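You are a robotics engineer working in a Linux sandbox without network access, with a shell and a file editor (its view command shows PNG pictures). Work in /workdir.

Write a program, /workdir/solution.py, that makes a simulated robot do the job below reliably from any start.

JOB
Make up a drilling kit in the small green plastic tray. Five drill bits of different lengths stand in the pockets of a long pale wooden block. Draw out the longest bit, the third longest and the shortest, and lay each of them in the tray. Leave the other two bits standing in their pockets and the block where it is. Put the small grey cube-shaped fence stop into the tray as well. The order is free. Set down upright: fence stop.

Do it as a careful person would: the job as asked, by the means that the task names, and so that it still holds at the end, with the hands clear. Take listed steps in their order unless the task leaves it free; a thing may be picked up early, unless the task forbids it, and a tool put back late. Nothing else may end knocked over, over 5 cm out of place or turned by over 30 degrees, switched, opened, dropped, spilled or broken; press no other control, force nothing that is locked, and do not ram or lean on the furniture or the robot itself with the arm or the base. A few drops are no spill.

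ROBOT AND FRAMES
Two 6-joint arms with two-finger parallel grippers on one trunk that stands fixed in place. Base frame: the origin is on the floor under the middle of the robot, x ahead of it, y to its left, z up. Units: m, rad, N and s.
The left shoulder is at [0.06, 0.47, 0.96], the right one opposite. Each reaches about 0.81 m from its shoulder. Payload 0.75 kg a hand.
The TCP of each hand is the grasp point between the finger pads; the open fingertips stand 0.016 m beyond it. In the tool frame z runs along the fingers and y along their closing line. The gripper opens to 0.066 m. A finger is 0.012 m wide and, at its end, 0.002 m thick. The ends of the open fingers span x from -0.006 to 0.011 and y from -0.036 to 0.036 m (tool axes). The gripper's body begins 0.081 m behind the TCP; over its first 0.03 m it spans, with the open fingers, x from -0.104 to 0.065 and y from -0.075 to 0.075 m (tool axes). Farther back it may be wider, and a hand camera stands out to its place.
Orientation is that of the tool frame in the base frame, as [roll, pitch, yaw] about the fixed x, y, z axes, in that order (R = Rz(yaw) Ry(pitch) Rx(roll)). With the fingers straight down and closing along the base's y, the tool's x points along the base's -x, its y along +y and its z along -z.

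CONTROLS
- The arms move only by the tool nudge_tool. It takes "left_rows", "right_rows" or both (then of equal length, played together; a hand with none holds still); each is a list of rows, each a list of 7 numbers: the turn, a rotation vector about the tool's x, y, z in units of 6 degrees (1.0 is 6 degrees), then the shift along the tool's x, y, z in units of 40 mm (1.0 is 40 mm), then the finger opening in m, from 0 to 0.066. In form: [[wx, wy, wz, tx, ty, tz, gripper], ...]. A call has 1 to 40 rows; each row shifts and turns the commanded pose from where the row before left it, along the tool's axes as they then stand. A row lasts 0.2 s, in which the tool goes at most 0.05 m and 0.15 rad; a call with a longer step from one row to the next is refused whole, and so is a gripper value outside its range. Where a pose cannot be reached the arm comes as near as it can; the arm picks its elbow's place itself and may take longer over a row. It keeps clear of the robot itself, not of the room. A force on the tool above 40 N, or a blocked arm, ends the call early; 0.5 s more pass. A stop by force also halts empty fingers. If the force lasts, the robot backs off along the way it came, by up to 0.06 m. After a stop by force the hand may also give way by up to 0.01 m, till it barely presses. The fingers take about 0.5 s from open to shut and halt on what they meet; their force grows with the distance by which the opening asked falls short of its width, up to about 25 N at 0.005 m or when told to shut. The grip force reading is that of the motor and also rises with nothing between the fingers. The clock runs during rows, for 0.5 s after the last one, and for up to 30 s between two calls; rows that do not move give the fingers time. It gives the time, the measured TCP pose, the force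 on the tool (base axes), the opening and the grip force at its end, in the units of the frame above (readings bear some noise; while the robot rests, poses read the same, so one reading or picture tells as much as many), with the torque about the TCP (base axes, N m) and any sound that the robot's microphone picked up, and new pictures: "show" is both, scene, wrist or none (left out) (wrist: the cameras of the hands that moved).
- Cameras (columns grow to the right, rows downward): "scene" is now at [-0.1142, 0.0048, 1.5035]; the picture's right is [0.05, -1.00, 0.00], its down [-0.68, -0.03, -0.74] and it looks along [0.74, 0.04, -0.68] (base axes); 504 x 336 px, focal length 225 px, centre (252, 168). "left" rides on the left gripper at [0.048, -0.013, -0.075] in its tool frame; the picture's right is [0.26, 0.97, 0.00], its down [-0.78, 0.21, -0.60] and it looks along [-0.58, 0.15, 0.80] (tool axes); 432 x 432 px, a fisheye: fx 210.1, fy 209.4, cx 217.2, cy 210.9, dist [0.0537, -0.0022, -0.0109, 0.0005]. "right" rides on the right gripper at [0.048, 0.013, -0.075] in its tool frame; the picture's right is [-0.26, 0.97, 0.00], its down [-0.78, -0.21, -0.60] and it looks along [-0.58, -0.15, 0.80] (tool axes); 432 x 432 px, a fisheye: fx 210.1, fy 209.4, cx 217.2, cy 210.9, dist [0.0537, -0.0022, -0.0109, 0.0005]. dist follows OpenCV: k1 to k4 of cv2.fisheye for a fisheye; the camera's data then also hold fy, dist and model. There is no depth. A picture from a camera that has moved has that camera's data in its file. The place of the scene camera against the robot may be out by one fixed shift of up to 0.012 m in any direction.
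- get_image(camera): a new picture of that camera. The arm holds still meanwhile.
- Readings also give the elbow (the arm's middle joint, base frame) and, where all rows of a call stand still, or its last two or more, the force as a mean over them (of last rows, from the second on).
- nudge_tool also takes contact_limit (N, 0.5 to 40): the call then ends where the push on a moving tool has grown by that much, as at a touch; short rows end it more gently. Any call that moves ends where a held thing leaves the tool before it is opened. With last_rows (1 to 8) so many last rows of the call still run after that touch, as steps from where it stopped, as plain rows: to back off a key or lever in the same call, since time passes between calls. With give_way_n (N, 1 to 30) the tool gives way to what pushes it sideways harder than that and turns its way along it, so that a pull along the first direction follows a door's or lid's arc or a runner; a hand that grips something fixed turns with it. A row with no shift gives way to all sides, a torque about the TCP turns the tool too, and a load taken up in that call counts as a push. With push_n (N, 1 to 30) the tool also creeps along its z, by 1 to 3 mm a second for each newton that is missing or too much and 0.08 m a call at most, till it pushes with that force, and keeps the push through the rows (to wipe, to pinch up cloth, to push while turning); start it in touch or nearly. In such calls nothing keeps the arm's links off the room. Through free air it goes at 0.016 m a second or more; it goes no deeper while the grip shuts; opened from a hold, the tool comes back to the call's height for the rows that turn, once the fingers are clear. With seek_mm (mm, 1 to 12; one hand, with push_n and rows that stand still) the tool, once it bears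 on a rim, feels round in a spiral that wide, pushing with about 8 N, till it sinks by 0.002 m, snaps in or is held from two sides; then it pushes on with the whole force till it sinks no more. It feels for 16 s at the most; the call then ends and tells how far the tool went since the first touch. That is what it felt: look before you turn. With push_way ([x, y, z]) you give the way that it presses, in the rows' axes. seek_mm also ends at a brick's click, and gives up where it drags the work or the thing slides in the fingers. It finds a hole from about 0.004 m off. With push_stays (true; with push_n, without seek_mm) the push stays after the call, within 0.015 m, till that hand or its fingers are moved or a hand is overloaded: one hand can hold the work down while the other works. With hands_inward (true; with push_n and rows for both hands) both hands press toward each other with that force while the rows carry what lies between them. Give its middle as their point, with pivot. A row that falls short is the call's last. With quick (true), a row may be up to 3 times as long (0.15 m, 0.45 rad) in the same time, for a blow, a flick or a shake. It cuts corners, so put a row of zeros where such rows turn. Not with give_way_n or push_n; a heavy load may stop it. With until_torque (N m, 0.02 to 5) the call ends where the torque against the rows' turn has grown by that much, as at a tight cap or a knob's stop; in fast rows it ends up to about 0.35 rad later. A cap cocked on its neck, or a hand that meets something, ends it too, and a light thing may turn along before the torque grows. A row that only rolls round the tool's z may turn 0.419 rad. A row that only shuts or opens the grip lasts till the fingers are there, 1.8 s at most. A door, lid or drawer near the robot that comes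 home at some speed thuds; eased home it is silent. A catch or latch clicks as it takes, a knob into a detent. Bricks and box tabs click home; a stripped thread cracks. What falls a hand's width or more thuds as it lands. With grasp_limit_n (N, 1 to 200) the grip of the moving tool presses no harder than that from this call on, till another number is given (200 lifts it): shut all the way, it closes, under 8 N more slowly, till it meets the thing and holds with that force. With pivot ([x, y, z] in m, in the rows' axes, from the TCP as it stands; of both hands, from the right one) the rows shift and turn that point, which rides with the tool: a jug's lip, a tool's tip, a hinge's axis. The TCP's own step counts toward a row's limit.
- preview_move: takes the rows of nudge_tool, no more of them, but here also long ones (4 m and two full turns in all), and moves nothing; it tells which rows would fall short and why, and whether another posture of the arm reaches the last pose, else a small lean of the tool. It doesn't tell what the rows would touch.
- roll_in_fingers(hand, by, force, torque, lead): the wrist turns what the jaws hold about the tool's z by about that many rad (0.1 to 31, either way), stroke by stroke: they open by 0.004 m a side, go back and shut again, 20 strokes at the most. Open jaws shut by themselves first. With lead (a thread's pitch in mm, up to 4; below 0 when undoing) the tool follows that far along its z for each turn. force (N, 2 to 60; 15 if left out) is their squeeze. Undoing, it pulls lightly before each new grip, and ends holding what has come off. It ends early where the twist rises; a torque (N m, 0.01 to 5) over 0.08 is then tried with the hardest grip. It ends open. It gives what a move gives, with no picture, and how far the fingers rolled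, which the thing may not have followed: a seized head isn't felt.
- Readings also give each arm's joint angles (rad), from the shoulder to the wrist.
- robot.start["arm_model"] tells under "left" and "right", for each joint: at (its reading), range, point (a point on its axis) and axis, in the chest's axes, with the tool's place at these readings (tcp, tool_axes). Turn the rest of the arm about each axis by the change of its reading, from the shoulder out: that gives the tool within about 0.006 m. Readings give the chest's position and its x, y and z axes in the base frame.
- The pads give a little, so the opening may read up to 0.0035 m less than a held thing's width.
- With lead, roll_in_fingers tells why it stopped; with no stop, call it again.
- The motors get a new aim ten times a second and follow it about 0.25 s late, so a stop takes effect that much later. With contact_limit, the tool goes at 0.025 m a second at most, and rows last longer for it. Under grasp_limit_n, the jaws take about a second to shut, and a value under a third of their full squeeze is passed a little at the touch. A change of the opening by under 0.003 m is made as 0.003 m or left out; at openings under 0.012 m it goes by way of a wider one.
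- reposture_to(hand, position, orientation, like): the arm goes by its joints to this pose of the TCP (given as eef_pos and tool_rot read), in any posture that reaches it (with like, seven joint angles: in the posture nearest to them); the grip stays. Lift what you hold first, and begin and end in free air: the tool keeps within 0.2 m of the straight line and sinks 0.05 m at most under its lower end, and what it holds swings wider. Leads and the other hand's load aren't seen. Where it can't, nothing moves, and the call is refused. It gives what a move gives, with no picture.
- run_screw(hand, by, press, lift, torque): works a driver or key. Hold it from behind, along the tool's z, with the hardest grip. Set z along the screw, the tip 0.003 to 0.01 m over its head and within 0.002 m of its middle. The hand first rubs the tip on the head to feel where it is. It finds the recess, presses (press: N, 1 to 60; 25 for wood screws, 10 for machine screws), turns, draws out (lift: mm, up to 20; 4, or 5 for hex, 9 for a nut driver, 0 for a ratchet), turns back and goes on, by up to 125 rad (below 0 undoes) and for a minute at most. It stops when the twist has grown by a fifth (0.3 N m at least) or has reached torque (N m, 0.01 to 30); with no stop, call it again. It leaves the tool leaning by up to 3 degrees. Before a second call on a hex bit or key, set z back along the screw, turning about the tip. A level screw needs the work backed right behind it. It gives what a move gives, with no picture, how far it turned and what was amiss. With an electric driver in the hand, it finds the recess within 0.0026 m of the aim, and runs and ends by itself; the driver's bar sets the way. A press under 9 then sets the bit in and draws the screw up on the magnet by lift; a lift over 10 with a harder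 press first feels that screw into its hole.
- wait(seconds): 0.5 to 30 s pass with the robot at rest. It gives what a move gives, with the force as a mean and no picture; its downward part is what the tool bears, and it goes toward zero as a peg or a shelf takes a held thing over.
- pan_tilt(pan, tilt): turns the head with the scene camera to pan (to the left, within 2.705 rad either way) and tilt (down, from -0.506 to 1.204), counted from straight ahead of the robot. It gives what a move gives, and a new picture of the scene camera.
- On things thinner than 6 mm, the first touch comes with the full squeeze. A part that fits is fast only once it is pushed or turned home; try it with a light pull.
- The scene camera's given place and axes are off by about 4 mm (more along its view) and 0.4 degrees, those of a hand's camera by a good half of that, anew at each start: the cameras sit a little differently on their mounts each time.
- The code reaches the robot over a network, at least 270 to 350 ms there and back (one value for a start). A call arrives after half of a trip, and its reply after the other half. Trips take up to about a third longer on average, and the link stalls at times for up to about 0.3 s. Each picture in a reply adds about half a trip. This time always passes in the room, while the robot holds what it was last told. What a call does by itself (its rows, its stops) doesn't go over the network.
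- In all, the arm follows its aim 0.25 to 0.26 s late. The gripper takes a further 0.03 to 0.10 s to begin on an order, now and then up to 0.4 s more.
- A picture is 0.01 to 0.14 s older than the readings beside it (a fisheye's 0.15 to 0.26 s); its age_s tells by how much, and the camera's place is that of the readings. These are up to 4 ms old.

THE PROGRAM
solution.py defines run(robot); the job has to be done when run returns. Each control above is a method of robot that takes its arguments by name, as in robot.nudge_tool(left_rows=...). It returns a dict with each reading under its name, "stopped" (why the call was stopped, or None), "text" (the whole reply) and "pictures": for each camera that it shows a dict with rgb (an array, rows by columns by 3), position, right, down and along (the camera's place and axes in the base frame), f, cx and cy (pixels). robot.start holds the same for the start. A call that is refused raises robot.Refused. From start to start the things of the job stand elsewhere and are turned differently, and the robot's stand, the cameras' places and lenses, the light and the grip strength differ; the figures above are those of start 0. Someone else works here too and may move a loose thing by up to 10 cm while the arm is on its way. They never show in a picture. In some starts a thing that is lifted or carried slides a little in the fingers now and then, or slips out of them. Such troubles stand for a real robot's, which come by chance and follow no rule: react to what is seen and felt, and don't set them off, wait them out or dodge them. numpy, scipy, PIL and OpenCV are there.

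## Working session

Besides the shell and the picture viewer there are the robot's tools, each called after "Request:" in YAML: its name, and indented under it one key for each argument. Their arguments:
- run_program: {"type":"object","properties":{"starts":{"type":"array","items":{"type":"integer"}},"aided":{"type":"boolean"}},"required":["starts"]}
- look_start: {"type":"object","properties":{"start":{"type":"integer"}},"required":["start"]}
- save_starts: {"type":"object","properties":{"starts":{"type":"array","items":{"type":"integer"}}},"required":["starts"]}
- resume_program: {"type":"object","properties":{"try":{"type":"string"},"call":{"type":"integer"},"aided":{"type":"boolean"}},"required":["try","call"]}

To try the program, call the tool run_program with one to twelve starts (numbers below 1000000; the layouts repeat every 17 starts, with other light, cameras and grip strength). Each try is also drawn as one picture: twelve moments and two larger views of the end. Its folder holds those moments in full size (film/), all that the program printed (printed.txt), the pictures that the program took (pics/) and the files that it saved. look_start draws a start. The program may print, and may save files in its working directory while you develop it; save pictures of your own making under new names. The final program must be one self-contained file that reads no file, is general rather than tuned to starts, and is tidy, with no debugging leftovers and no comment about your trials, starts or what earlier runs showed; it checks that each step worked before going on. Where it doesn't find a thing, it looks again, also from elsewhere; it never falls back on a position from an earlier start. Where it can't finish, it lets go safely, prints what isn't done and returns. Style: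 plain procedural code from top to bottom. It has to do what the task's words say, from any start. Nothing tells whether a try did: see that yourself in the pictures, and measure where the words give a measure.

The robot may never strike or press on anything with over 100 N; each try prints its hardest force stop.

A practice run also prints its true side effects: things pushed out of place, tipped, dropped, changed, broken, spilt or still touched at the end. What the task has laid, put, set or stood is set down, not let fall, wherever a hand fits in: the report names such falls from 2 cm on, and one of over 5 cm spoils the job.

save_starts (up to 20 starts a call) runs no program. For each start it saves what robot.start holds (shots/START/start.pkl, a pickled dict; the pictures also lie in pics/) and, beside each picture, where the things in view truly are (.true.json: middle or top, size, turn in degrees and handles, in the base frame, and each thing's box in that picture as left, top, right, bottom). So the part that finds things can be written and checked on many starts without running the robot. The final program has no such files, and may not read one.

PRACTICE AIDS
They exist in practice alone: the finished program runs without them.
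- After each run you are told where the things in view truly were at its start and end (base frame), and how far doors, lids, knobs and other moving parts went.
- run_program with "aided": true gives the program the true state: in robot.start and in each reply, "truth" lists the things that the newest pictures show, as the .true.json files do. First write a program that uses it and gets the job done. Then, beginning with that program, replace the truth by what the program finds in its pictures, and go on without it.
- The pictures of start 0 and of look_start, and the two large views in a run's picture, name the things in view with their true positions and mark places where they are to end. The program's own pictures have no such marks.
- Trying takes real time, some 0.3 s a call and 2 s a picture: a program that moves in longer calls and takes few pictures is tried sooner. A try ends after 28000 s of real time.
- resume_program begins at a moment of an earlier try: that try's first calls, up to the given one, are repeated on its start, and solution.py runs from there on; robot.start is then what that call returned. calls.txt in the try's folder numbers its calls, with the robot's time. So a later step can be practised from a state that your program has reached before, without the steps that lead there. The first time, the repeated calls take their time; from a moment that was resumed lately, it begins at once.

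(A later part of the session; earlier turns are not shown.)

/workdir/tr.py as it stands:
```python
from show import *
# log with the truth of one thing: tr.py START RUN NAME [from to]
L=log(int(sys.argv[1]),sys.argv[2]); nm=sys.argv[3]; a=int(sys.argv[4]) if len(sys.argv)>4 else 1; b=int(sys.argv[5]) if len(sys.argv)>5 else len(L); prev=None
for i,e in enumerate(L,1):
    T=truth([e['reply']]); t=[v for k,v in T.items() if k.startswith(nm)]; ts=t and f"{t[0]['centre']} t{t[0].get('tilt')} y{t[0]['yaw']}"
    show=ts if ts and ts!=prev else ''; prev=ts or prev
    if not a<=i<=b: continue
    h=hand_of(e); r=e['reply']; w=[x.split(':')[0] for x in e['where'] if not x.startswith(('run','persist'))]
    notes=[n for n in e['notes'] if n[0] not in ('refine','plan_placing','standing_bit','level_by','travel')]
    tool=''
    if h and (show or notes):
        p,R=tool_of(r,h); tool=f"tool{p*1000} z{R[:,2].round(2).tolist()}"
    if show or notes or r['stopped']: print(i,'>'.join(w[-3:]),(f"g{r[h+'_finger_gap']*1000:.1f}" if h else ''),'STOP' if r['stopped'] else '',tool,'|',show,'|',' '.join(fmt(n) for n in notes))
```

```bash
cd /workdir && cat src/e_task.py
```

```text
# ---------------------------------------------------------------- what is on the bench

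def fence_stop():
    """A thing of the kit. Its pose, once known, is kept in the tray's frame.

    size is the box that holds it and core the part of that which has to pass between the fingers.
    Each of holds is a heading of the fingers and a height of the pads; across its knob, the stop is held on the knob.
    It is picked up from an opening, best at a tilt, and with the hand keeping some leeway from the floor.
    """
    holds = [*grid([0, np.pi], [KNOB_HEIGHT]), *grid([-np.pi / 2, np.pi / 2], [0.026, 0.032, 0.037])]
    return {'name': 'fence stop', 'pocket': None, 'pose': None, 'put': False, 'place': STOP_PLACE,
            'size': STOP_SIZE + [0, 2 * KNOB_LENGTH, 0], 'core': STOP_SIZE, 'thinnest': STOP_SIZE[1] - 0.005,
            'holds': holds, 'opening': OPEN, 'tilt': 25 * DEG, 'leeway': 0.006}


def drill_bit(name, pocket, length, place):
    return {'name': name, 'pocket': pocket, 'pose': None, 'put': False, 'place': place,
            'size': np.array([length, 0.008, 0.008]), 'core': np.array([0.025, 0.008, 0.008]), 'thinnest': EMPTY_GAP,
            'holds': grid([0, np.pi], np.linspace(0.006, 0.01, 5)), 'opening': 0.024, 'tilt': 0.0, 'leeway': 0.0}


def tray_walls(tray):
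    """The tray's walls as boxes, each a pose and a size."""
    middle, thickness = (TRAY_SIZE[:2] + TRAY_INSIDE) / 4, (TRAY_SIZE[:2] - TRAY_INSIDE) / 2
    return [(shifted(tray, side * middle[axis] * tray[1][:, axis]),
             np.where(np.arange(3) == axis, thickness[axis], TRAY_SIZE)) for axis in (0, 1) for side in (-1, 1)]


def block_boxes(cell):
    """Boxes round the block and the bits that stand in it."""
    if cell['block'] is None:
        return []
    return [(cell['block'], BLOCK_SIZE)] + [
        (chain(cell['block'], (np.array([POCKETS_X[pocket], 0, 0]), np.eye(3))), np.array([0.02, 0.02, length + 0.012]))
        for pocket, (length, _) in cell['standing'].items()]


def obstacles(cell, thing):
    """Boxes round all that is known to be on the bench, but for one thing."""
    others = [other for other in cell['things'] if other is not thing and other['pose']]
    return tray_walls(cell['tray']) + block_boxes(cell) + [(pose_of(cell, other), other['size']) for other in others]


def pose_of(cell, thing):
    return thing['pose'] and chain(cell['tray'], thing['pose'])


def is_over_tray(point):
    """Whether a point in the tray's frame lies within its walls."""
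    return np.all(np.abs(point[..., :2]) < TRAY_INSIDE / 2, -1)


def is_in_place(thing):
    return thing['put'] and is_upright(thing['pose']) and is_over_tray(thing['pose'][0])


def cheapest(options):
    """The best of some pairs of a cost and a choice; None if no cost is finite."""
    return min([(np.inf, None), *options], key=lambda option: option[0])[1]


def facing(pose, axis, way):
    """The same pose, turned half round if need be so that its x or y points along a way."""
    return pose if pose[1][:, axis] @ way > 0 else (pose[0], pose[1] @ about_z(np.pi))


# ---------------------------------------------------------------- looking for things

def guesses(cell, last_seen, spotter):
    """Where a thing may be: where it was last seen, then wherever the scene camera shows its like."""
    if last_seen:
        yield last_seen
    for pan, tilt in ((0, 0.75), (-0.4, 0.65), (0.4, 0.65), (0, 0.95)):
        park_both(cell)
        cell['reply'] = cell['robot'].pan_tilt(pan=pan, tilt=tilt)
        yield from spotter(make_view(cell['reply']['pictures']['scene']))


def look_at(cell, hand, point, distance, least_tilt=35):
    """Bring a hand's camera before a point on the bench. Gives its picture, or None if the point is too far."""
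    options = []
    for farther, tilt in grid([0, 0.04, 0.08], np.arange(least_tilt, 66, 5) * DEG):
        axes = pointing(bearing(point - SHOULDERS[hand]), tilt)
        pose = point - (distance + farther) * axes[:, 2], axes
        if clearance(to_base(pose, hand_points(OPEN)), block_boxes(cell)) > 0.03:
            options.append((tilt + 10 * farther + strain(cell, hand, pose), pose))
    pose = cheapest(options)
    if pose is None:
        return None
    go_over(cell, hand, pose)
    if not cell[hand]['load']:
        set_gap(cell, hand, OPEN)
    return look(cell, hand)


def find_tray(cell, hand):
    """Find the tray with a hand's camera. Gives the picture."""
    for guess in guesses(cell, cell['tray'], spot_trays):
        view = look_at(cell, hand, guess[0], 0.17)
        tray = view and fit_tray(view, facing(guess, 0, guess[0]), 0.036, 0.12)
        if tray:
            cell['tray'], cell['tray seen by'] = level_by(cell, hand, view, tray), hand
            return view
    raise Trouble('the tray is not to be found')


def know_tray(cell, hand):
    """Each arm has its own error, so the tray counts as known only to the hand that saw it last."""
    if cell['tray seen by'] != hand:
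        find_tray(cell, hand)


def find_block(cell, height=0.135):
    """Look at the block's row and note the length and the lean of each bit in it. Gives the hand that looked."""
    for guess in guesses(cell, cell['block'], spot_blocks):
        hand = hands_for(guess[0])[0]
        if cell[hand]['load']:
            raise Trouble(f'the {hand} hand is not free')
        guess = facing(guess, 1, guess[0] - SHOULDERS[hand])
        for higher, reach in ((0, 0.04), (0.02, 0.1), (-0.015, 0.04)):
            axes = guess[1] @ pointing(np.pi / 2, 47 * DEG)
            pose = guess[0] + (height + higher) * UP - 0.11 * axes[:, 2], axes
            if strain(cell, hand, pose) > 1:
                continue
            go_over(cell, hand, pose)
            set_gap(cell, hand, OPEN)
            view = look(cell, hand)
            block = fit_block(view, guess, None, reach)
            if block:
                bits = [standing_bit(view, block, pocket) for pocket in range(len(POCKETS_X))]
                cell['block'] = guess = level_by(cell, hand, view, block)
                if all(length is not None for length, _ in bits):
                    cell['standing'] = {pocket: bit for pocket, bit in enumerate(bits) if bit[0] > 0}
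                    return hand
    raise Trouble('the block with the bits is not to be found')


def rank_bits(cell):
    """The pockets and lengths of the five bits, the longest first, as measured from three heights."""
    looks = np.zeros((3, len(POCKETS_X)))
    for lengths, height in zip(looks, (0.135, 0.15, 0.12)):
        find_block(cell, height)
        lengths[list(cell['standing'])] = [length for length, _ in cell['standing'].values()]
    lengths = np.median(looks, 0)
    pockets = np.argsort(-lengths)[:np.count_nonzero(lengths)]
    if len(pockets) != 5 or np.diff(lengths[pockets]).max() > -0.002:
        raise Trouble('the block does not show five bits of different lengths')
    return list(zip(pockets, lengths[pockets]))


def past_walls(cell, view, point):
    """The same view without those of the tray's walls that stand between the camera and a point."""
    for pose, size in tray_walls(cell['tray']):
        if np.prod(to_local(pose, [view['pose'][0], point])[:, size.argmin()]) < 0:
            view = hide(view, to_base(pose, box_corners(size)))
    return view


def find_stop(cell, stop, hand):
    """Find the stop with a hand's camera, the nearer one if none is named. Gives that hand."""
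    for guess in guesses(cell, pose_of(cell, stop), spot_stops):
        looker, point = hand or hands_for(guess[0])[0], to_base(guess, STOP_MIDDLE)
        know_tray(cell, looker)
        for _ in range(3):
            point[2] = BENCH_Z + 0.003
            view = look_at(cell, looker, point + 0.02 * UP, 0.14)
            pose = view and fit_stop(past_walls(cell, view, point), point)
            if pose is None:
                break
            expected, point = point, to_base(pose, STOP_MIDDLE)
            if np.linalg.norm((point - expected)[:2]) < 0.035:
                if clearance([point], [(cell['tray'], TRAY_SIZE)]) < 0.07:
                    cell['tray'] = fit_tray(view, cell['tray'], 0.024) or cell['tray']
                if not is_upright(pose):
                    wall, size = min(tray_walls(cell['tray']), key=lambda box: clearance([point], [box]))
                    across = wall[1][:, size.argmin()]
                    pose = right_way_up(view, pose, 4 * UP + np.sign(across @ (point - wall[0])) * across)
                stop['pose'] = relative(cell['tray'], pose)
                return looker
    raise Trouble('the fence stop is not to be found')


def see_bit(cell, view, bit, point, reach):
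    """A bit that lies within reach of a point, clear of all else that is known; or None.

    The wider the search, the plainer the bit has to show.
    """
    for pose, size in obstacles(cell, bit):
        view = hide(view, to_base(pose, box_corners(size)), 2)
    floor = cell['tray'][0][2] + (TRAY_FLOOR if is_over_tray(to_local(cell['tray'], point)) else 0.001)
    pose, mark = fit_lying_bit(view, np.append(point[:2], floor + 0.004), reach, bit['size'][0])
    return shifted(pose, -0.004 * UP) if mark > 0.36 + 1.2 * reach else None


def find_bit(cell, bit, hand):
    """Find a bit that is out of its pocket: where it was last known to be, in the tray or round the block."""
    hand = hand or hands_for(cell['block'][0])[0]
    view = find_tray(cell, hand)
    last = pose_of(cell, bit) or cell['block']
    pose = see_bit(cell, view, bit, last[0], 0.015) if bit['put'] else None
    for point in (last[0], cell['tray'][0], *to_base(cell['block'], grid([0, -0.12, 0.12], [0.08, -0.04], [0]))):
        if pose:
            break
        view = look_at(cell, hand, point, 0.15, 15)
        pose = view and see_bit(cell, view, bit, point, 0.12)
    if pose is None:
        bit.update(pose=None, put=False)
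        raise Trouble(f"the {bit['name']} is not to be found")
    bit['pose'] = relative(cell['tray'], pose)
    return hand


def find(cell, thing, hand=None):
    return (find_stop if thing['pocket'] is None else find_bit)(cell, thing, hand)


def see_again(cell, view, thing):
    """Whether a picture shows a thing close to where it was last seen; its pose is brought up to date."""
    last = pose_of(cell, thing)
    if thing['pocket'] is None:
        pose = refit_stop(past_walls(cell, view, last[0]), last)
    else:
        pose = see_bit(cell, view, thing, last[0], 0.015)
    if pose:
        thing['pose'] = relative(cell['tray'], facing(pose, 0, last[1][:, 0]))
    return pose is not None


# ---------------------------------------------------------------- putting down

def make_load(thing, held, width, droop=0.0, hover=0.0):
    """A thing as it is held: its pose in the tool frame, its width as read and the opening that frees it. It is
    let go of with its far end drooping by an angle, and a little above the floor or else on touching it."""
    return {'thing': thing, 'held': held, 'width': width, 'opening': min(OPEN, width + 0.011), 'droop': droop,
            'hover': hover}


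def strain_over(cell, hand, place, tilt):
    """Roughly how stretched an arm is over a place in the tray, with its fingers at some tilt."""
    point = to_base(cell['tray'], [*place, OVER_RIM + 0.02])
    return min(1.5, strain(cell, hand, (point, pointing(bearing(point - SHOULDERS[hand]), tilt))))


def plan_placing(cell, hand, load, place):
    """The tool's pose at which to put a load down, or None if there is no room. All is in the tray's frame.

    The load is tried round a place, turned every way, for a pose in which it and the hand keep clear of all else.
    """
    def effort(placing):
        tool = chain(cell['tray'], chain(placing, level))
        if clearance(to_base(tool, shape), block_boxes(cell)) < 0.01:
            return np.inf
        return strain(cell, hand, tool, shifted(tool, OVER_RIM * UP))

    level, shape = tool_for((np.zeros(3), about_y(load['droop'])), load['held']), hand_points(load['opening'])
    body = to_base(chain(level, load['held']), hull_points(box_corners(load['thing']['size']), 8))
    points = np.vstack([body, to_base(level, shape)])
    lift = (TRAY_FLOOR + load['hover'] - points[:, 2].min()) * UP
    level, points = shifted(level, lift), points[points[:, 2] + lift[2] < 0.05] + lift
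    boxes = [(relative(cell['tray'], pose), size) for pose, size in obstacles(cell, load['thing'])]
    outward, place = unit(-to_local(cell['tray'], SHOULDERS[hand]) * [1, 1, 0]), np.append(place[:2], 0)
    for step in (0.004, 0.012):
        shifts = grid(span(7 * step, step), span(5 * step, step), [0])
        shifts = shifts[is_over_tray(place + shifts) == is_over_tray(place)]
        options = []
        for axes in map(about_z, np.arange(0, 360, 5) * DEG):
            rooms = clearance((place + shifts)[:, None] + points @ axes.T, boxes)
            astray = np.abs(shifts[:, 0]) + np.abs(shifts[:, 1:2] + body @ axes[1]).mean(1)
            costs = 100 * astray - 1000 * np.minimum(rooms, 0.01) - outward @ axes @ level[1][:, 2]
            options += [(costs[i] + 1.5 * effort((place + shifts[i], axes)), chain((place + shifts[i], axes), level))
                        for i in np.argsort(costs)[:12] if rooms[i] > 0.003]
        if cheapest(options):
            return cheapest(options)
    return None


def carry_over(cell, hand, places):
    """Carry a hand's load over a free spot at one of some places. Gives the tool's pose for putting it down there."""
    load = cell[hand]['load']
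    spot = next(filter(None, (plan_placing(cell, hand, load, place) for place in places)), None)
    if spot is None:
        raise Trouble(f"there is no room for the {load['thing']['name']}")
    over, tool = chain(cell['tray'], shifted(spot, OVER_RIM * UP)), hand_pose(cell, hand)
    travel(cell, hand, drawn_in(hand, (np.append(over[0][:2], max(over[0][2], tool[0][2])), tool[1])), over)
    return spot


def set_down(cell, hand, spot):
    """Lower a hand's load, let go of it and draw the hand up."""
    load, down = cell[hand]['load'], chain(cell['tray'], spot)
    move_to(cell, hand, shifted(down, 0.045 * UP), shifted(down, 0.008 * UP), pace=0.008)
    if load['hover']:
        travel(cell, hand, down, pace=0.004)
    else:
        touch_down(cell, hand, down)
    position, axes = chain(spot, load['held'])
    load['thing'].update(pose=(np.append(position[:2], TRAY_FLOOR), about_z(bearing(axes[:, 0]))), put=True)
    cell[hand]['load'] = None
    set_gap(cell, hand, load['opening'])
    rise(cell, hand, down[0][2] + 0.07)


def put_in_tray(cell, hand):
    """Put a hand's load into the tray, after a look from above it that shows the tray still to be there."""
    spot = carry_over(cell, hand, [cell[hand]['load']['thing']['place']])
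    view = look(cell, hand)
    tray = fit_tray(view, cell['tray'], 0.015)
    if tray is None:
        find_tray(cell, hand)
        go_over(cell, hand, chain(cell['tray'], shifted(spot, OVER_RIM * UP)))
        view = look(cell, hand)
        tray = fit_tray(view, cell['tray'], 0.015)
    if tray:
        cell['tray'] = level_by(cell, hand, view, tray)
    set_down(cell, hand, spot)


# ---------------------------------------------------------------- picking up

def grasp(cell, hand, thing):
    """Shut the fingers on a thing. Gives the width that they hold; if that can't be the thing's, they open again."""
    opening, width = cell[hand]['gap'], set_gap(cell, hand, 0.0)
    if thing['thinnest'] < width < opening - 0.003:
        thing.update(pose=None, put=False, home=to_base(hand_pose(cell, hand), PAD))
        return width
    set_gap(cell, hand, opening)
    return None


def short_of(tool):
    return shifted(tool, 0.03 * UP - 0.03 * tool[1][:, 2])


def plan_grip(cell, hand, thing):
    """A grip by which a thing can be put into the tray the right way up, or None if there is none.

    Gives the tool's pose in the thing's frame, and the thing's pose in the tool frame once the pads have
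    squared it. Grips that are square, low, roomy and easy on the arm come first.
    """
    pose, shape, others = pose_of(cell, thing), hand_points(thing['opening']), obstacles(cell, thing)
    floor, outward = to_base(pose, box_corners(thing['core']))[:, 2].min(), unit(pose[0] - SHOULDERS[hand])
    skews = span(40 if is_upright(pose) else 0, 10) * DEG
    options = []
    for (side, height), skew, tilt in itertools.product(thing['holds'], skews, span(65, 5) * DEG):
        grip, square = [shifted((-axes @ PAD, axes), height * UP)
                        for axes in (pointing(side + skew, tilt), pointing(side, tilt))]
        if thing['core'] @ np.abs(grip[1][:, 1]) > thing['opening'] - 0.007:
            continue
        tool = chain(pose, grip)
        if min(to_base(grip, shape)[:, 2].min(), to_base(tool, shape)[:, 2].min() - floor) < thing['leeway']:
            continue
        effort = strain(cell, hand, tool, short_of(tool), shifted(tool, 0.02 * UP))
        if effort == np.inf:
            continue
        way_in = [tool, short_of(tool), drawn_in(hand, shifted(short_of(tool), 0.05 * UP))]
        room = clearance(np.vstack([to_base(stage, shape) for stage in way_in]), others)
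        if room > 0.002:
            cost = abs(tilt - thing['tilt']) + 20 * skew ** 2 + 30 * height + 300 * max(0, 0.008 - room)
            cost += 0.6 * (effort + strain_over(cell, hand, thing['place'], abs(tilt))) - 0.3 * tool[1][:, 2] @ outward
            options.append((cost, (side, height, tilt), grip, relative(square, ORIGIN)))
    tried = set()
    for _, hold, grip, held in sorted(options, key=lambda option: option[0]):
        if hold not in tried and len(tried) < 12:
            tried.add(hold)
            if plan_placing(cell, hand, make_load(thing, held, thing['core'] @ np.abs(held[1][1])), thing['place']):
                return grip, held
    return None


def pick_up(cell, thing):
    """Find a thing that stands or lies on the bench or in the tray, grip it and lift it. Gives the hand."""
    hand = find(cell, thing)
    plan = plan_grip(cell, hand, thing)
    if plan is None and plan_grip(cell, other_hand(hand), thing):
        hand = find(cell, thing, other_hand(hand))
        plan = plan_grip(cell, hand, thing)
    if plan is None:
        raise Trouble(f"the {thing['name']} cannot be gripped where it is")
    grip, held = plan
    tool = chain(pose_of(cell, thing), grip)
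    go_over(cell, hand, short_of(tool))
    set_gap(cell, hand, thing['opening'])
    for _ in range(4):
        move_to(cell, hand, short_of(tool), pace=0.012)
        if not see_again(cell, look(cell, hand), thing):
            raise Trouble(f"the {thing['name']} is no longer where it was")
        expected, tool = tool, chain(pose_of(cell, thing), grip)
        if np.linalg.norm(tool[0] - expected[0]) < 0.004:
            break
    if thing['leeway']:
        move_to(cell, hand, tool, pace=0.008)
    else:
        move_to(cell, hand, shifted(tool, 0.008 * UP), pace=0.008)
        touch_down(cell, hand, tool)
    width = grasp(cell, hand, thing)
    if width is None:
        raise Trouble(f"the fingers have missed the {thing['name']}")
    cell[hand]['load'] = make_load(thing, held, width)
    by_block = clearance([tool[0]], block_boxes(cell)) < 0.06
    rise(cell, hand, tool[0][2] + (BITS_TOP + 0.02 if by_block else OVER_RIM))
    return hand


# ---------------------------------------------------------------- drawing a bit

def see_block(cell, hand, reach):
    upright = [pocket for pocket, (_, lean) in cell['standing'].items() if abs(lean) < 0.07]
    view = look(cell, hand)
    block = fit_block(view, cell['block'], upright, reach)
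    if block is None:
        raise Trouble('the block does not show in the hand camera')
    cell['block'] = level_by(cell, hand, view, block)


def move_by_block(cell, hand, *poses, **how):
    move_to(cell, hand, *[chain(cell['block'], pose) for pose in poses], **how)


def settle_by_block(cell, hand, pose):
    """Move and look in turn till the camera shows the tool at a pose in the block's frame."""
    for _ in range(5):
        move_by_block(cell, hand, pose, pace=0.008, within=0.0012)
        see_block(cell, hand, 0.009)
        if np.all(np.abs(to_local(cell['block'], hand_pose(cell, hand)[0]) - pose[0]) < [0.002, 0.003, 0.005]):
            return
    raise Trouble('the hand does not come to rest before the bit')


def plan_drawing(cell, hand, bit):
    """The grip near a standing bit's top and the way up and past the block's end, both in the block's frame."""
    foot, gripped = np.array([POCKETS_X[bit['pocket']], 0, POCKET_FLOOR]), bit['size'][0] - 0.03
    others = [length for pocket, (length, _) in cell['standing'].items() if pocket != bit['pocket']]
    height = max(POCKET_FLOOR + max(others, default=0) + 0.032, TRAY_SIZE[2] + 0.034 + gripped)
    end = np.copysign(BLOCK_SIZE[0] / 2, to_local(cell['block'], cell['tray'][0])[0])
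    options = []
    for tilt in np.arange(45, 60, 2) * DEG:
        axes = pointing(np.pi / 2, tilt)
        grip = foot + gripped * UP - axes @ PAD, axes
        away = [(np.array([x, grip[0][1] + y, height]), axes)
                for x, y in ((foot[0], 0), (foot[0], 0.025), (end, 0.025))]
        effort = strain(cell, hand, *[chain(cell['block'], pose) for pose in (grip, *away)])
        effort = max(effort, strain_over(cell, hand, (-0.045, 0), np.pi / 2 - DROOP - tilt))
        options.append((tilt + effort, (grip, away)))
    if cheapest(options) is None:
        raise Trouble(f"the {bit['name']} is out of reach")
    return cheapest(options)


def draw_out(cell, hand, bit):
    """Grip a standing bit and draw it out. One that leans across the row is felt for farther off and nearer by."""
    length, lean = bit['size'][0], cell['standing'][bit['pocket']][1]
    grip, away = plan_drawing(cell, hand, bit)
    before = shifted(grip, [0, -0.03, 0.012])
    set_gap(cell, hand, AJAR + min(0.012, abs(lean) * length))
    move_by_block(cell, hand, shifted(before, [0, -0.025, 0.06]), shifted(before, [0, -0.025, 0.015]), within=0.005)
    see_block(cell, hand, 0.018)
    settle_by_block(cell, hand, before)
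    for deeper in (0, 0.009, -0.009):
        settle_by_block(cell, hand, shifted(grip, [0, deeper, 0]))
        tool = relative(cell['block'], hand_pose(cell, hand))
        width = grasp(cell, hand, bit)
        if width:
            break
    else:
        raise Trouble(f"the fingers have missed the {bit['name']}")
    del cell['standing'][bit['pocket']]
    bit['home'] = to_base(cell['block'], [0, 0.07, 0])
    pose = np.array([tool[0][0], deeper + 0.004, POCKET_FLOOR + length / 2]), about_z(-np.pi / 2) @ about_y(np.pi / 2)
    cell[hand]['load'] = make_load(bit, relative(tool, pose), width, DROOP, 0.003)
    move_by_block(cell, hand, shifted(tool, 0.028 * UP), pace=0.005, within=0.004)
    move_by_block(cell, hand, *away, pace=0.012, within=0.006)


# ---------------------------------------------------------------- the job

def loaded_hand(cell):
    """The hand that still holds something from a step that was cut short, lifted clear; or None."""
    for hand in SHOULDERS:
        if cell[hand]['load']:
            rise(cell, hand, BENCH_Z + BITS_TOP + cell[hand]['load']['thing']['size'][0])
            return hand
    return None


def take(cell, thing):
    """Get a thing into a hand, from its pocket or from wherever it is. Gives the hand."""
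    if thing['pocket'] is not None:
        know_tray(cell, hands_for(cell['block'][0])[0])
        hand = find_block(cell)
        if thing['pocket'] in cell['standing']:
            draw_out(cell, hand, thing)
            return hand
    return pick_up(cell, thing)


def bring(cell, thing):
    """Put a thing into the tray, unless that is done, and see that it rests there as it should."""
    if not thing['put']:
        put_in_tray(cell, loaded_hand(cell) or take(cell, thing))
    find(cell, thing)
    thing['put'] = is_in_place(thing)
    if not thing['put']:
        raise Trouble(f"the {thing['name']} does not rest in the tray as it should")
    return True


def let_go(cell):
    """Put down what a hand still holds, wherever there is room between where it came from and the tray."""
    hand = loaded_hand(cell)
    if hand:
        home = to_local(cell['tray'], cell[hand]['load']['thing']['home'])
        set_down(cell, hand, carry_over(cell, hand, np.linspace(home, 0, 5)))
    return True


def not_showing(cell, things):
    """Those of some things that one more look into the tray doesn't show in their places."""
    view = find_tray(cell, cell['tray seen by'])
    return [thing for thing in things if not see_again(cell, view, thing)]


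def persist(cell, step, *details):
    """Do a step, anew after each trouble. Gives its result, or None if it never worked."""
    for _ in range(6):
        try:
            return step(cell, *details)
        except (Trouble, cell['robot'].Refused) as trouble:
            print(f'Trouble: {trouble}.')
    return None


def bring_each(cell, things):
    """Bring some things into the tray. Gives the names of those with which that didn't work."""
    failed = []
    for thing in things:
        busy = any(cell[hand]['load'] for hand in SHOULDERS)
        if busy or not persist(cell, bring, thing):
            failed.append(thing['name'])
            persist(cell, let_go)
    return failed


def new_cell(robot):
    """All that the program knows of the robot and the bench; any pocket may hold a bit till the block is seen."""
    cell = {'robot': robot, 'reply': robot.start, 'tray': None, 'tray seen by': None, 'block': None,
            'standing': {pocket: (BITS_TOP, 0.0) for pocket in range(len(POCKETS_X))}, 'things': [fence_stop()]}
    for hand in SHOULDERS:
        cell[hand] = {'aim': read_joints(cell, hand), 'ways': np.zeros(6), 'offsets': np.zeros(6), 'mount': None,
                      'gap': OPEN, 'load': None}
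    return cell


def run(robot):
    cell = new_cell(robot)
    persist(cell, find_block)

    # The stop goes first, as it may stand behind the bits and blur their tips.
    failed = bring_each(cell, cell['things'])

    ranked = persist(cell, rank_bits) or []
    bits = [drill_bit(name, *bit, place) for name, bit, place in zip(BIT_NAMES, ranked[::2], BIT_PLACES)]
    cell['things'] += bits
    failed += bring_each(cell, bits)

    # Later work may have shifted what was put in earlier.
    done = [thing for thing in cell['things'] if thing['name'] not in failed]
    if done:
        failed += bring_each(cell, persist(cell, not_showing, done) or [])

    undone = [f'the {name} is not known to rest in the tray as it should' for name in failed]
    if not ranked:
        undone.append('the bits could not be told apart, so none was drawn')
    elif not persist(cell, find_block) or any(pocket not in cell['standing'] for pocket, _ in ranked[1::2]):
        undone.append('the other two bits are not known to stand in their pockets')
    persist(cell, park_both)
    print('Not done: ' + '; '.join(undone) + '.' if undone else 'The kit is made up.')
```

```bash
cd /workdir && python3 tr.py 1005 035 fence 28 65; ls runs | tail -5; ls runs/*035* | head -30; cat src/z_dev.py; cat show.py
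```

```text
31 take>pick_up>look g66.0  tool[ 618.2 -225.3  960.1] z[0.22, 0.46, -0.86] |  | refit_stop[ 640.3 -215.1  869.8]-29,[0. 0.]
34 take>pick_up>look g66.0  tool[ 624.4 -225.5  966.4] z[0.21, 0.46, -0.86] |  | refit_stop[ 640.4 -214.7  869.2]-30,[0. 0.]
36 pick_up>grasp>set_gap g49.0  tool[ 632.2 -212.5  910.9] z[0.22, 0.46, -0.86] | [0.624, -0.21, 0.884] t0 y-32.0 | 
37 rise>move_to>travel g49.0  tool[ 614.6 -219.2  955.3] z[0.21, 0.46, -0.86] | [0.609, -0.214, 0.908] t0 y-32.0 | 
38 rise>move_to>travel g49.0  tool[ 614.7 -219.2  962.3] z[0.21, 0.46, -0.86] | [0.61, -0.214, 0.915] t1 y-32.0 | 
39 put_in_tray>carry_over>travel g49.0  tool[515.6 -82.  959.2] z[0.4, 0.26, -0.88] | [0.514, -0.073, 0.921] t5 y-62.0 | 
40 bring>put_in_tray>look g49.0  tool[515.5 -82.1 959.3] z[0.4, 0.26, -0.88] | [0.514, -0.073, 0.922] t5 y-62.0 | fit_tray[505.3 -33.3 860.5]-45,[0.3 0.1]
41 set_down>move_to>travel g49.0  tool[516.5 -83.3 924.5] z[0.42, 0.26, -0.87] | [0.513, -0.073, 0.887] t1 y-62.0 | 
43 rise>move_to>travel g49.0  tool[ 512.1  -79.4 1007.2] z[0.37, 0.24, -0.9] | [0.509, -0.073, 0.97] t3 y-63.0 | 
44 rise>move_to>travel g49.0  tool[ 511.   -80.3 1040. ] z[0.38, 0.25, -0.89] | [0.509, -0.075, 1.003] t3 y-64.0 | 
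45 put_in_tray>carry_over>travel g49.0  tool[512.3 -82.3 953.1] z[0.39, 0.24, -0.89] | [0.509, -0.074, 0.916] t2 y-62.0 | 
46 bring>put_in_tray>look g49.0  tool[512.4 -82.4 952.6] z[0.39, 0.24, -0.89] | [0.509, -0.075, 0.916] t2 y-62.0 | fit_tray[505.5 -32.9 859.4]-45,[0.1 0.1]
47 set_down>move_to>travel g49.0  tool[517.1 -81.9 924. ] z[0.43, 0.26, -0.87] | [0.513, -0.071, 0.887] t1 y-62.0 | 
49 rise>move_to>travel g49.0  tool[514.5 -81.7 999.6] z[0.37, 0.23, -0.9] | [0.512, -0.076, 0.963] t3 y-64.0 | 
50 rise>move_to>travel g49.0  tool[ 513.8  -82.1 1044.8] z[0.38, 0.24, -0.89] | [0.512, -0.077, 1.008] t2 y-64.0 | 
51 rise>move_to>travel g49.0  tool[ 513.8  -81.4 1041. ] z[0.38, 0.24, -0.89] | [0.512, -0.076, 1.004] t2 y-64.0 | 
52 rise>move_to>travel g49.0  tool[ 512.9  -81.3 1042. ] z[0.37, 0.25, -0.89] | [0.511, -0.076, 1.005] t2 y-64.0 | 
53 rise>move_to>travel g49.0  tool[ 514.4  -81.1 1036.8] z[0.37, 0.24, -0.9] | [0.512, -0.076, 1.0] t3 y-64.0 | 
54 put_in_tray>carry_over>travel g49.0  tool[512.  -83.3 953.1] z[0.39, 0.24, -0.89] | [0.509, -0.075, 0.916] t2 y-63.0 | 
55 bring>put_in_tray>look g49.0  tool[511.6 -83.4 952.1] z[0.39, 0.24, -0.89] | [0.509, -0.076, 0.915] t2 y-63.0 | fit_tray[507.3 -32.3 861.4]-45,[-0.1 -0.2]
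56 set_down>move_to>travel g49.0  tool[517.8 -81.9 923.9] z[0.43, 0.27, -0.86] | [0.514, -0.071, 0.887] t1 y-62.0 | 
58 rise>move_to>travel g49.0  tool[513.8 -82.8 994.9] z[0.37, 0.23, -0.9] | [0.511, -0.077, 0.958] t3 y-64.0 | 
59 rise>move_to>travel g49.0  tool[ 512.3  -82.3 1046.5] z[0.37, 0.25, -0.89] | [0.51, -0.077, 1.01] t2 y-64.0 | 
60 rise>move_to>travel g0.0 STOP tool[ 512.7  -82.3 1042. ] z[0.37, 0.24, -0.9] | [0.475, -0.07, 0.887] t1 y-37.0 | 
65 rank_bits>find_block>look g66.0  tool[ 559.7  225.  1062.8] z[0.49, -0.55, -0.68] |  | fit_block[612.6 162.8 862.3]-138,[-0.4 -0.5]
035_start264
035_start273
035_start276
035_start279
035_start290
runs/035_start1005:
calls.txt
film
film.png
log.pkl
pics
printed.txt
solution.py

runs/035_start1009:
calls.txt
film
film.png
log.pkl
pics
printed.txt
solution.py

runs/035_start1014:
calls.txt
film
film.png
log.pkl
pics
printed.txt
solution.py

runs/035_start152:
calls.txt
film


# ================================================================ development only
import pickle, sys, copy, time as _time, traceback
np.set_printoptions(precision=1, suppress=True, linewidth=200)
_LOG = []
def _where():
    f = sys._getframe(2); out = []
    while f is not None and f.f_code.co_name != '_run':
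        if f.f_code.co_name not in ('play', 'wrapped', 'run', '<listcomp>'): out.append(f'{f.f_code.co_name}:{f.f_lineno}')
        if f.f_code.co_name == 'run': break
        f = f.f_back
    return out[::-1]
class _Robot:
    def __init__(self, robot):
        self.robot = robot; self.start = robot.start; self.Refused = robot.Refused
    def __getattr__(self, name):
        def call(**k):
            f = sys._getframe(1)
            while f is not None and 'cell' not in f.f_locals: f = f.f_back
            state = copy.deepcopy({a: b for a, b in f.f_locals['cell'].items() if a not in ('robot', 'reply') and not a.startswith('view')}) if f else None
            r = getattr(self.robot, name)(**k)
            _LOG.append({'name': name, 'args': k, 'reply': r, 'where': _where(), 'cell': state, 'notes': []})
            if r.get('stopped'): print('call', len(_LOG), 'STOPPED', r['stopped'], _LOG[-1]['where'])
            return r
        return call
def _watch(name, keep):
    inner = globals()[name]
    def wrapped(*a, **k):
        t = _time.time(); n = len(_LOG)
        try:
            out = inner(*a, **k)
        finally:
            pass
        if _LOG: _LOG[-1]['notes'].append((name, keep(a, k, out), round(_time.time() - t, 2)))
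        return out
    globals()[name] = wrapped
for _n in ('fit_stop', 'fit_block', 'fit_tray', 'standing_bit', 'level_by', 'plan_grip', 'refit_stop', 'right_way_up', 'plan_placing', 'fit_held_bit', 'fit_lying_bit', 'fit_held_stop'):
    if _n in globals(): _watch(_n, lambda a, k, out: out)
_watch('travel', lambda a, k, out: (a[1], a[-1], hand_pose(a[0], a[1])))
_watch('refine', lambda a, k, out: (int(out[1].sum()), round(float(out[1].mean()), 2) if len(out[1]) else 0))
_run = run
def run(robot):
    try:
        _run(_Robot(robot))
    except Exception:
        traceback.print_exc(file=sys.stdout)
    finally:
        print('calls', len(_LOG), 'pictures', sum(len(e['reply'].get('pictures') or {}) for e in _LOG))
        pickle.dump(_LOG, open('log.pkl', 'wb'))
from dev import *
def fmt(n):
    name,o,t=n
    if name=='travel': return f'miss{(o[2][0]-o[1][0])*1000}'
    if name=='refine': return f'r{o}'
    if name=='fit_lying_bit': return f'lying{o[0][0]*1000}{round(bearing(o[0][1][:,0])/DEG)} mark {o[1]:.2f}'
    if name=='fit_stop' and o is not None and np.shape(o[1])==(): return fmt((name,o[0],t))+f' m{o[1]:.2f}'
    if name.startswith(('fit_','refit_','right_way')) or name=='level_by':
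        if o is None: return name+' None'
        if isinstance(o,tuple) and np.shape(o[1])==(3,3): return f'{name}{o[0]*1000}{round(bearing(o[1][:,0])/DEG)},{o[1][:2,2]/DEG}'
    if name.startswith('plan'): return name+(' None' if o is None else '')
    return f'{name} {o}'
if __name__=='__main__':
    L=log(int(sys.argv[1]),sys.argv[4] if len(sys.argv)>4 else None); a=int(sys.argv[2]) if len(sys.argv)>2 else 1; b=int(sys.argv[3]) if len(sys.argv)>3 else len(L)
    for i,e in enumerate(L,1):
        if not a<=i<=b: continue
        h=hand_of(e); r=e['reply']; w=[x for x in e['where'] if not x.startswith(('run','persist'))]
        notes=[n for n in e['notes']]
        rs=[n for n in notes if n[0]=='refine']; notes=[n for n in notes if n[0]!='refine']
        print(i,'>'.join(x.split(':')[0] if k else x for k,x in enumerate(w[-3:])),(f"g{r[h+'_finger_gap']*1000:.0f}" if h else ''),r['stopped'] or '',' '.join(fmt(n) for n in notes if n[0] not in ('plan_placing','standing_bit')),max([n[1] for n in rs[1:]]) if len(rs)>1 else '')
```

```bash
cd /workdir && cat pics.py tr.py t62.py; RUN=035 python3 pics.py 1005 2 1.6 34 40 46 55
```

```text
from dev import *
s=int(sys.argv[1]); L=log(s,os.environ.get('RUN')); cols=int(sys.argv[2]); scale=float(sys.argv[3])
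idx=[]
for a in sys.argv[4:]:
    if '-' in a: x,y=map(int,a.split('-')); idx+=range(x,min(y,len(L))+1)
    else: idx.append(int(a))
mont([pic(L[i-1],f"{i} {[w for w in L[i-1]['where'] if not w.startswith(('look:','see_'))][-1]}") for i in idx if L[i-1]['reply'].get('pictures')],'my/m.png',cols,scale)
from show import *
# log with the truth of one thing: tr.py START RUN NAME [from to]
L=log(int(sys.argv[1]),sys.argv[2]); nm=sys.argv[3]; a=int(sys.argv[4]) if len(sys.argv)>4 else 1; b=int(sys.argv[5]) if len(sys.argv)>5 else len(L); prev=None
for i,e in enumerate(L,1):
    T=truth([e['reply']]); t=[v for k,v in T.items() if k.startswith(nm)]; ts=t and f"{t[0]['centre']} t{t[0].get('tilt')} y{t[0]['yaw']}"
    show=ts if ts and ts!=prev else ''; prev=ts or prev
    if not a<=i<=b: continue
    h=hand_of(e); r=e['reply']; w=[x.split(':')[0] for x in e['where'] if not x.startswith(('run','persist'))]
    notes=[n for n in e['notes'] if n[0] not in ('refine','plan_placing','standing_bit','level_by','travel')]
    tool=''
    if h and (show or notes):
        p,R=tool_of(r,h); tool=f"tool{p*1000} z{R[:,2].round(2).tolist()}"
    if show or notes or r['stopped']: print(i,'>'.join(w[-3:]),(f"g{r[h+'_finger_gap']*1000:.1f}" if h else ''),'STOP' if r['stopped'] else '',tool,'|',show,'|',' '.join(fmt(n) for n in notes))
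from dev import *
# every grip on the stop: width, where the pad is on the stop, how it moved in the hand, whether it slipped out
for d in sorted(sum([glob.glob(f'runs/{r}_start*') for r in sys.argv[1:]],[])):
    L=pickle.load(open(d+'/log.pkl','rb')); hold=None
    for i,e in enumerate(L,1):
        h=hand_of(e)
        if not h: continue
        r=e['reply']; g=r[h+'_finger_gap']; t=truth([r]).get('fence stop'); rows=e['args'].get(h+'_rows')
        shut=rows is not None and rows[-1][-1]==0
        if hold is None and shut and g>0.025:
            plan=[n for k in L[:i] for n in k['notes'] if n[0] in('plan_grip','plan_stop_grip')]
            gp=plan[-1][1] if plan else None
            if gp is not None and isinstance(gp[0],tuple): gp=gp[0]
            hold=dict(h=h,i=i,g=g,tilts=[],gp=gp,z=np.arccos(-tool_of(r,h)[1][2,2])/DEG)
        if hold and hold['h']==h:
            if t: hold['tilts'].append(t.get('tilt'))
            if g<0.001 or (rows is not None and not shut):
                print(d[5:],hold['i'],f"g{hold['g']*1000:.0f} tilt {hold['z']:.0f}",'h',None if hold['gp'] is None else round(to_base(hold['gp'],PAD)[2],3),hold['tilts'],'SLIP '+e['where'][-3] if g<0.001 else ''); hold=None
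```

View /workdir/my/m.png

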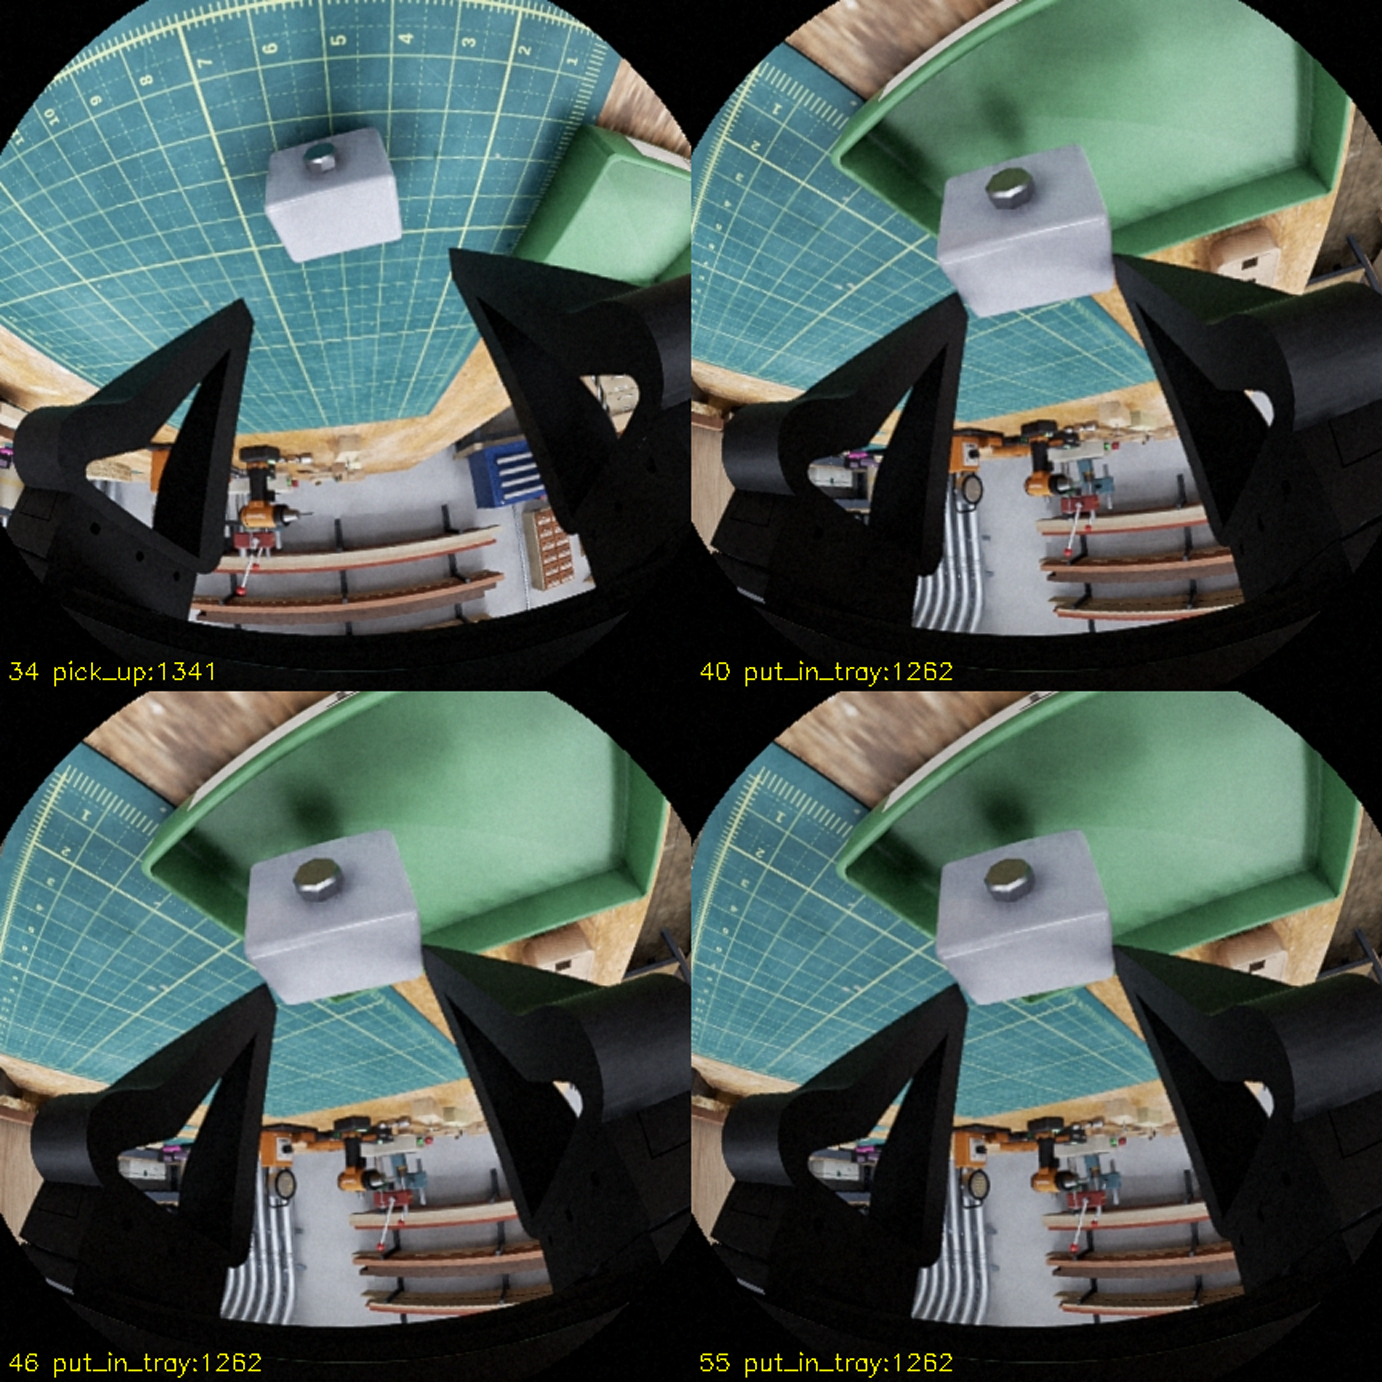

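```bash
cd /workdir && cat src/b_view.py
```

```text
# ---------------------------------------------------------------- pictures

def balanced(rgb):
    """A picture without its colour cast. In a room of wood and greens, the coolest parts are the grey ones."""
    colours = blur(rgb, 1.5).reshape(-1, 3)
    colours = colours[(colours.mean(1) > 35) & (colours.max(1) < 230)] + 1
    ratios = colours / colours[:, 1:2]
    coolness = ratios[:, 2] * np.sqrt(ratios[:, 0])
    grey = np.median(ratios[coolness >= np.percentile(coolness, 83)], 0)
    return np.minimum(rgb * grey.mean() / grey, 255)


def make_view(picture):
    """A picture with its camera's pose; 'hidden' marks the pixels that show nothing of the room."""
    u, _, vt = np.linalg.svd(np.array([picture['right'], picture['down'], picture['along']], float).T)
    rgb = balanced(np.asarray(picture['rgb'], np.float32))
    view = {'rgb': rgb, 'pose': (np.array(picture['position'], float), u @ vt),
            'focal': np.array([picture['f'], picture.get('fy', picture['f'])]),
            'centre': np.array([picture['cx'], picture['cy']]) - 0.5,
            'dist': picture['dist'] if picture.get('model') == 'fisheye' else None,
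            'hidden': np.zeros(rgb.shape[:2], np.float32)}
    if view['dist'] is not None:
        rows, columns = np.indices(rgb.shape[:2])
        view['hidden'][np.hypot(columns - view['centre'][0], rows - view['centre'][1]) > 1.04 * picture['f']] = 1
    return view


def project(view, points):
    local = to_local(view['pose'], points)
    xy, z = local[..., :2], local[..., 2:]
    if view['dist'] is None:
        return view['centre'] + view['focal'] * xy / np.maximum(z, 1e-6)
    radius = np.linalg.norm(xy, axis=-1, keepdims=True) + 1e-12
    angle = np.minimum(np.arctan2(radius, z), 1.6)
    bend = np.polyval([*view['dist'][::-1], 1], angle ** 2)
    return view['centre'] + view['focal'] * xy * angle * bend / radius


def sample(image, pixels, outside=0.0):
    return ndimage.map_coordinates(image, [pixels[..., 1], pixels[..., 0]], order=1, cval=outside)


def is_seen(view, pixels):
    return sample(view['hidden'], pixels, 1.0) < 0.01


def blur(image, sigma):
    return cv2.GaussianBlur(image, (0, 0), sigma)


def disc(width):
    return cv2.getStructuringElement(cv2.MORPH_ELLIPSE, (int(width) | 1, int(width) | 1))


def outline(corners, eye, step, trim=0.1):
    """Points and tangents round the silhouette of a convex body, the body to the tangents' right."""
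    rays = corners - eye
    ahead = unit(unit(rays).mean(0))
    across = unit(np.cross(ahead, [0.3, 0.5, 0.8]))
    flat = rays @ np.array([across, np.cross(ahead, across)]).T / np.maximum(rays @ ahead, 1e-4)[:, None]
    ring = corners[cv2.convexHull((flat * 1000).astype(np.float32), returnPoints=False)[:, 0]]
    points, tangents = [], []
    for a, b in zip(ring, np.roll(ring, -1, 0)):
        for share in np.linspace(trim, 1 - trim, max(2, int(np.linalg.norm(b - a) / step))):
            points.append(a + share * (b - a))
            tangents.append(unit(b - a))
    return np.array(points), np.array(tangents)


def silhouette(view, corners, grow=0):
    """The mask of a convex body, given by its corners in the base frame."""
    mask = np.zeros(view['hidden'].shape, np.uint8)
    ring = project(view, outline(corners, view['pose'][0], 0.004, 0.0)[0])
    cv2.fillPoly(mask, [np.round(ring).astype(np.int32)], 1)
    return (cv2.dilate(mask, disc(2 * grow)) if grow else mask).astype(np.float32)


def hide(view, corners, grow=4):
    """The same view with a convex body masked out."""
    return dict(view, hidden=np.maximum(view['hidden'], silhouette(view, corners, grow)))


def greenness(view):
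    """High on the tray's walls, less so on its floor, near zero on the mat and low on wood."""
    r, g, b = cv2.split(blur(view['rgb'], 0.7))
    return np.clip(3.5 * (g - np.maximum(r, b)) / (g + 30), -0.5, 1.2)


def greyness(view):
    """High on bare light metal, low on the mat, on wood and in the tray."""
    r, g, b = cv2.split(blur(view['rgb'], 0.7))
    return np.clip((2 * (b - g) - np.maximum(g - r, 2 * (r - g))) / 60, -2, 0.3)


def darkness(view):
    return -blur(view['rgb'], 0.6).mean(2) / 100


def lightness(view):
    return np.log(blur(view['rgb'], 0.7).mean(2) + 10)


def thin_darkness(view, width):
    """By what share each pixel is darker than its surroundings, for marks under so many pixels wide.

    Red is left out, as the bits mirror the wood and have more of it than the mat.
    """
    grey = blur(view['rgb'], 0.6)[..., 1:].mean(2)
    return 1 - (grey + 10) / (cv2.morphologyEx(grey, cv2.MORPH_CLOSE, disc(width)) + 10)


# ---------------------------------------------------------------- fitting a model to a picture

def cross_sections(view, image, points, tangents, offsets):
    """The image's values across a model's lines, at offsets in pixels to each line's right."""
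    pixels = project(view, points)
    along = unit(project(view, points + 1e-4 * tangents) - pixels)
    normals = np.stack([-along[:, 1], along[:, 0]], 1)
    spots = pixels[:, None] + offsets[:, None] * normals[:, None]
    values = np.mean([sample(image, spots + s * along[:, None]) for s in (-1.5, 0, 1.5)], 0)
    return pixels, normals, values, is_seen(view, spots)


def best_match(pixels, normals, response, offsets, least):
    """Where each cross section responds most, with a weight that is 0 where it responds too little."""
    rows = np.arange(len(response))
    best = np.argmax(response * (1 - 0.4 * (offsets / offsets.max()) ** 2), 1)
    around = np.clip(best[:, None] + np.arange(-3, 4), 0, len(offsets) - 1)
    peak = response[rows, best]
    share = np.maximum(response[rows[:, None], around] - 0.6 * peak[:, None], 1e-9)
    offset = (share * offsets[around]).sum(1) / share.sum(1)
    return pixels + offset[:, None] * normals, normals, np.clip(peak / least - 1, 0, 1)


def match_edges(view, image, points, tangents, reach, least):
    """Find, near a model's edges, the steps up of the image toward the body."""
    offsets = span(reach + 4, 0.5)
    pixels, normals, values, seen = cross_sections(view, image, points, tangents, offsets)
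    step = ndimage.gaussian_filter1d(values, 2.4, axis=1, order=1) * 6
    step *= ndimage.minimum_filter1d(seen, 9, axis=1)
    return best_match(pixels, normals, step[:, 8:-8], offsets[8:-8], least)


def refine(view, pose, match, reaches, slack):
    """Move a pose till a model lies on what `match` finds, in ever narrower searches.

    match(pose, reach) gives model points, their pixels as found, the normals and the weights.
    slack is how far the pose may be off: three lengths and three angles, in base axes.
    Returns the pose and, for each model point in view, whether it came to lie on its match.
    """
    start, slack, change = pose, np.asarray(slack, float), np.zeros(6)

    def moved(by):
        return start[0] + by[:3], turn(by[3:]) @ start[1]

    def misfit(by):
        return ((project(view, to_base(moved(by), points)) - found) * normals).sum(1)

    for reach in reaches:
        points, found, normals, weights = match(moved(change), reach)
        for softness in (reach, reach / 2, max(0.7, reach / 4)):
            error = misfit(change)
            slope = np.stack([(misfit(change + d) - error) / 1e-5 for d in np.eye(6) * 1e-5], 1)
            trust = 0.5 * weights / (1 + (error / softness) ** 2) ** 2
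            change = change - np.linalg.solve(slope.T * trust @ slope + np.diag(slack ** -2.0),
                                              slope.T @ (trust * error) + change / slack ** 2)
    in_view = is_seen(view, project(view, to_base(moved(change), points)))
    return moved(change), ((weights > 0.2) & (np.abs(misfit(change)) < 1.3))[in_view]


def fit_contours(view, contours, pose, reaches, slack):
    """Fit a body to steps in images. Each of contours is an image, the least step in it that counts
    and a function that gives points and tangents of the body as seen from a point."""
    def match(pose, reach):
        parts = []
        for image, least, contour in contours:
            points, tangents = contour(to_local(pose, view['pose'][0]))
            parts.append((points, *match_edges(view, image, to_base(pose, points), tangents @ pose[1].T, reach, least)))
        return map(np.concatenate, zip(*parts))

    return refine(view, pose, match, reaches, slack)


def best_placing(view, pose, score, shifts, yaws):
    """The best of a grid of shifts (own axes) and turns; score takes a function from model points to pixels."""
    best = (-np.inf, pose)
    for yaw in yaws:
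        axes = pose[1] @ about_z(yaw)
        origins = to_base(pose, shifts)
        marks = score(lambda points: project(view, origins[:, None] + points @ axes.T))
        if marks.max() > best[0]:
            best = (marks.max(), (origins[marks.argmax()], axes))
    return best


# ---------------------------------------------------------------- the fingers in their camera

def finger_bodies(shape, gap):
    return [(shape + [0, gap / 2, 0]) * [1, side, 1] for side in (-1, 1)]


def fit_fingers(view, tool, gap):
    """The camera's pose in the tool frame, as the fingers in its picture show it; None if they don't show well."""
    image = np.clip(darkness(view), -1.1, 0)

    def match(pose, reach):
        eye = to_local(pose, view['pose'][0])
        points, tangents = map(np.vstack, zip(*[outline(body, eye, 0.0015, 0.03)
                                                for body in finger_bodies(FINGER_END, gap)]))
        end = points[:, 2] > -0.02
        points, tangents = points[end], tangents[end]
        return (points, *match_edges(view, image, to_base(pose, points), tangents @ pose[1].T, reach, 0.1))

    pose, good = refine(view, tool, match, (14, 9, 5, 3, 2), [0.003] * 3 + [0.3 * DEG] * 3)
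    return relative(pose, view['pose']) if good.mean() > 0.8 else None
```

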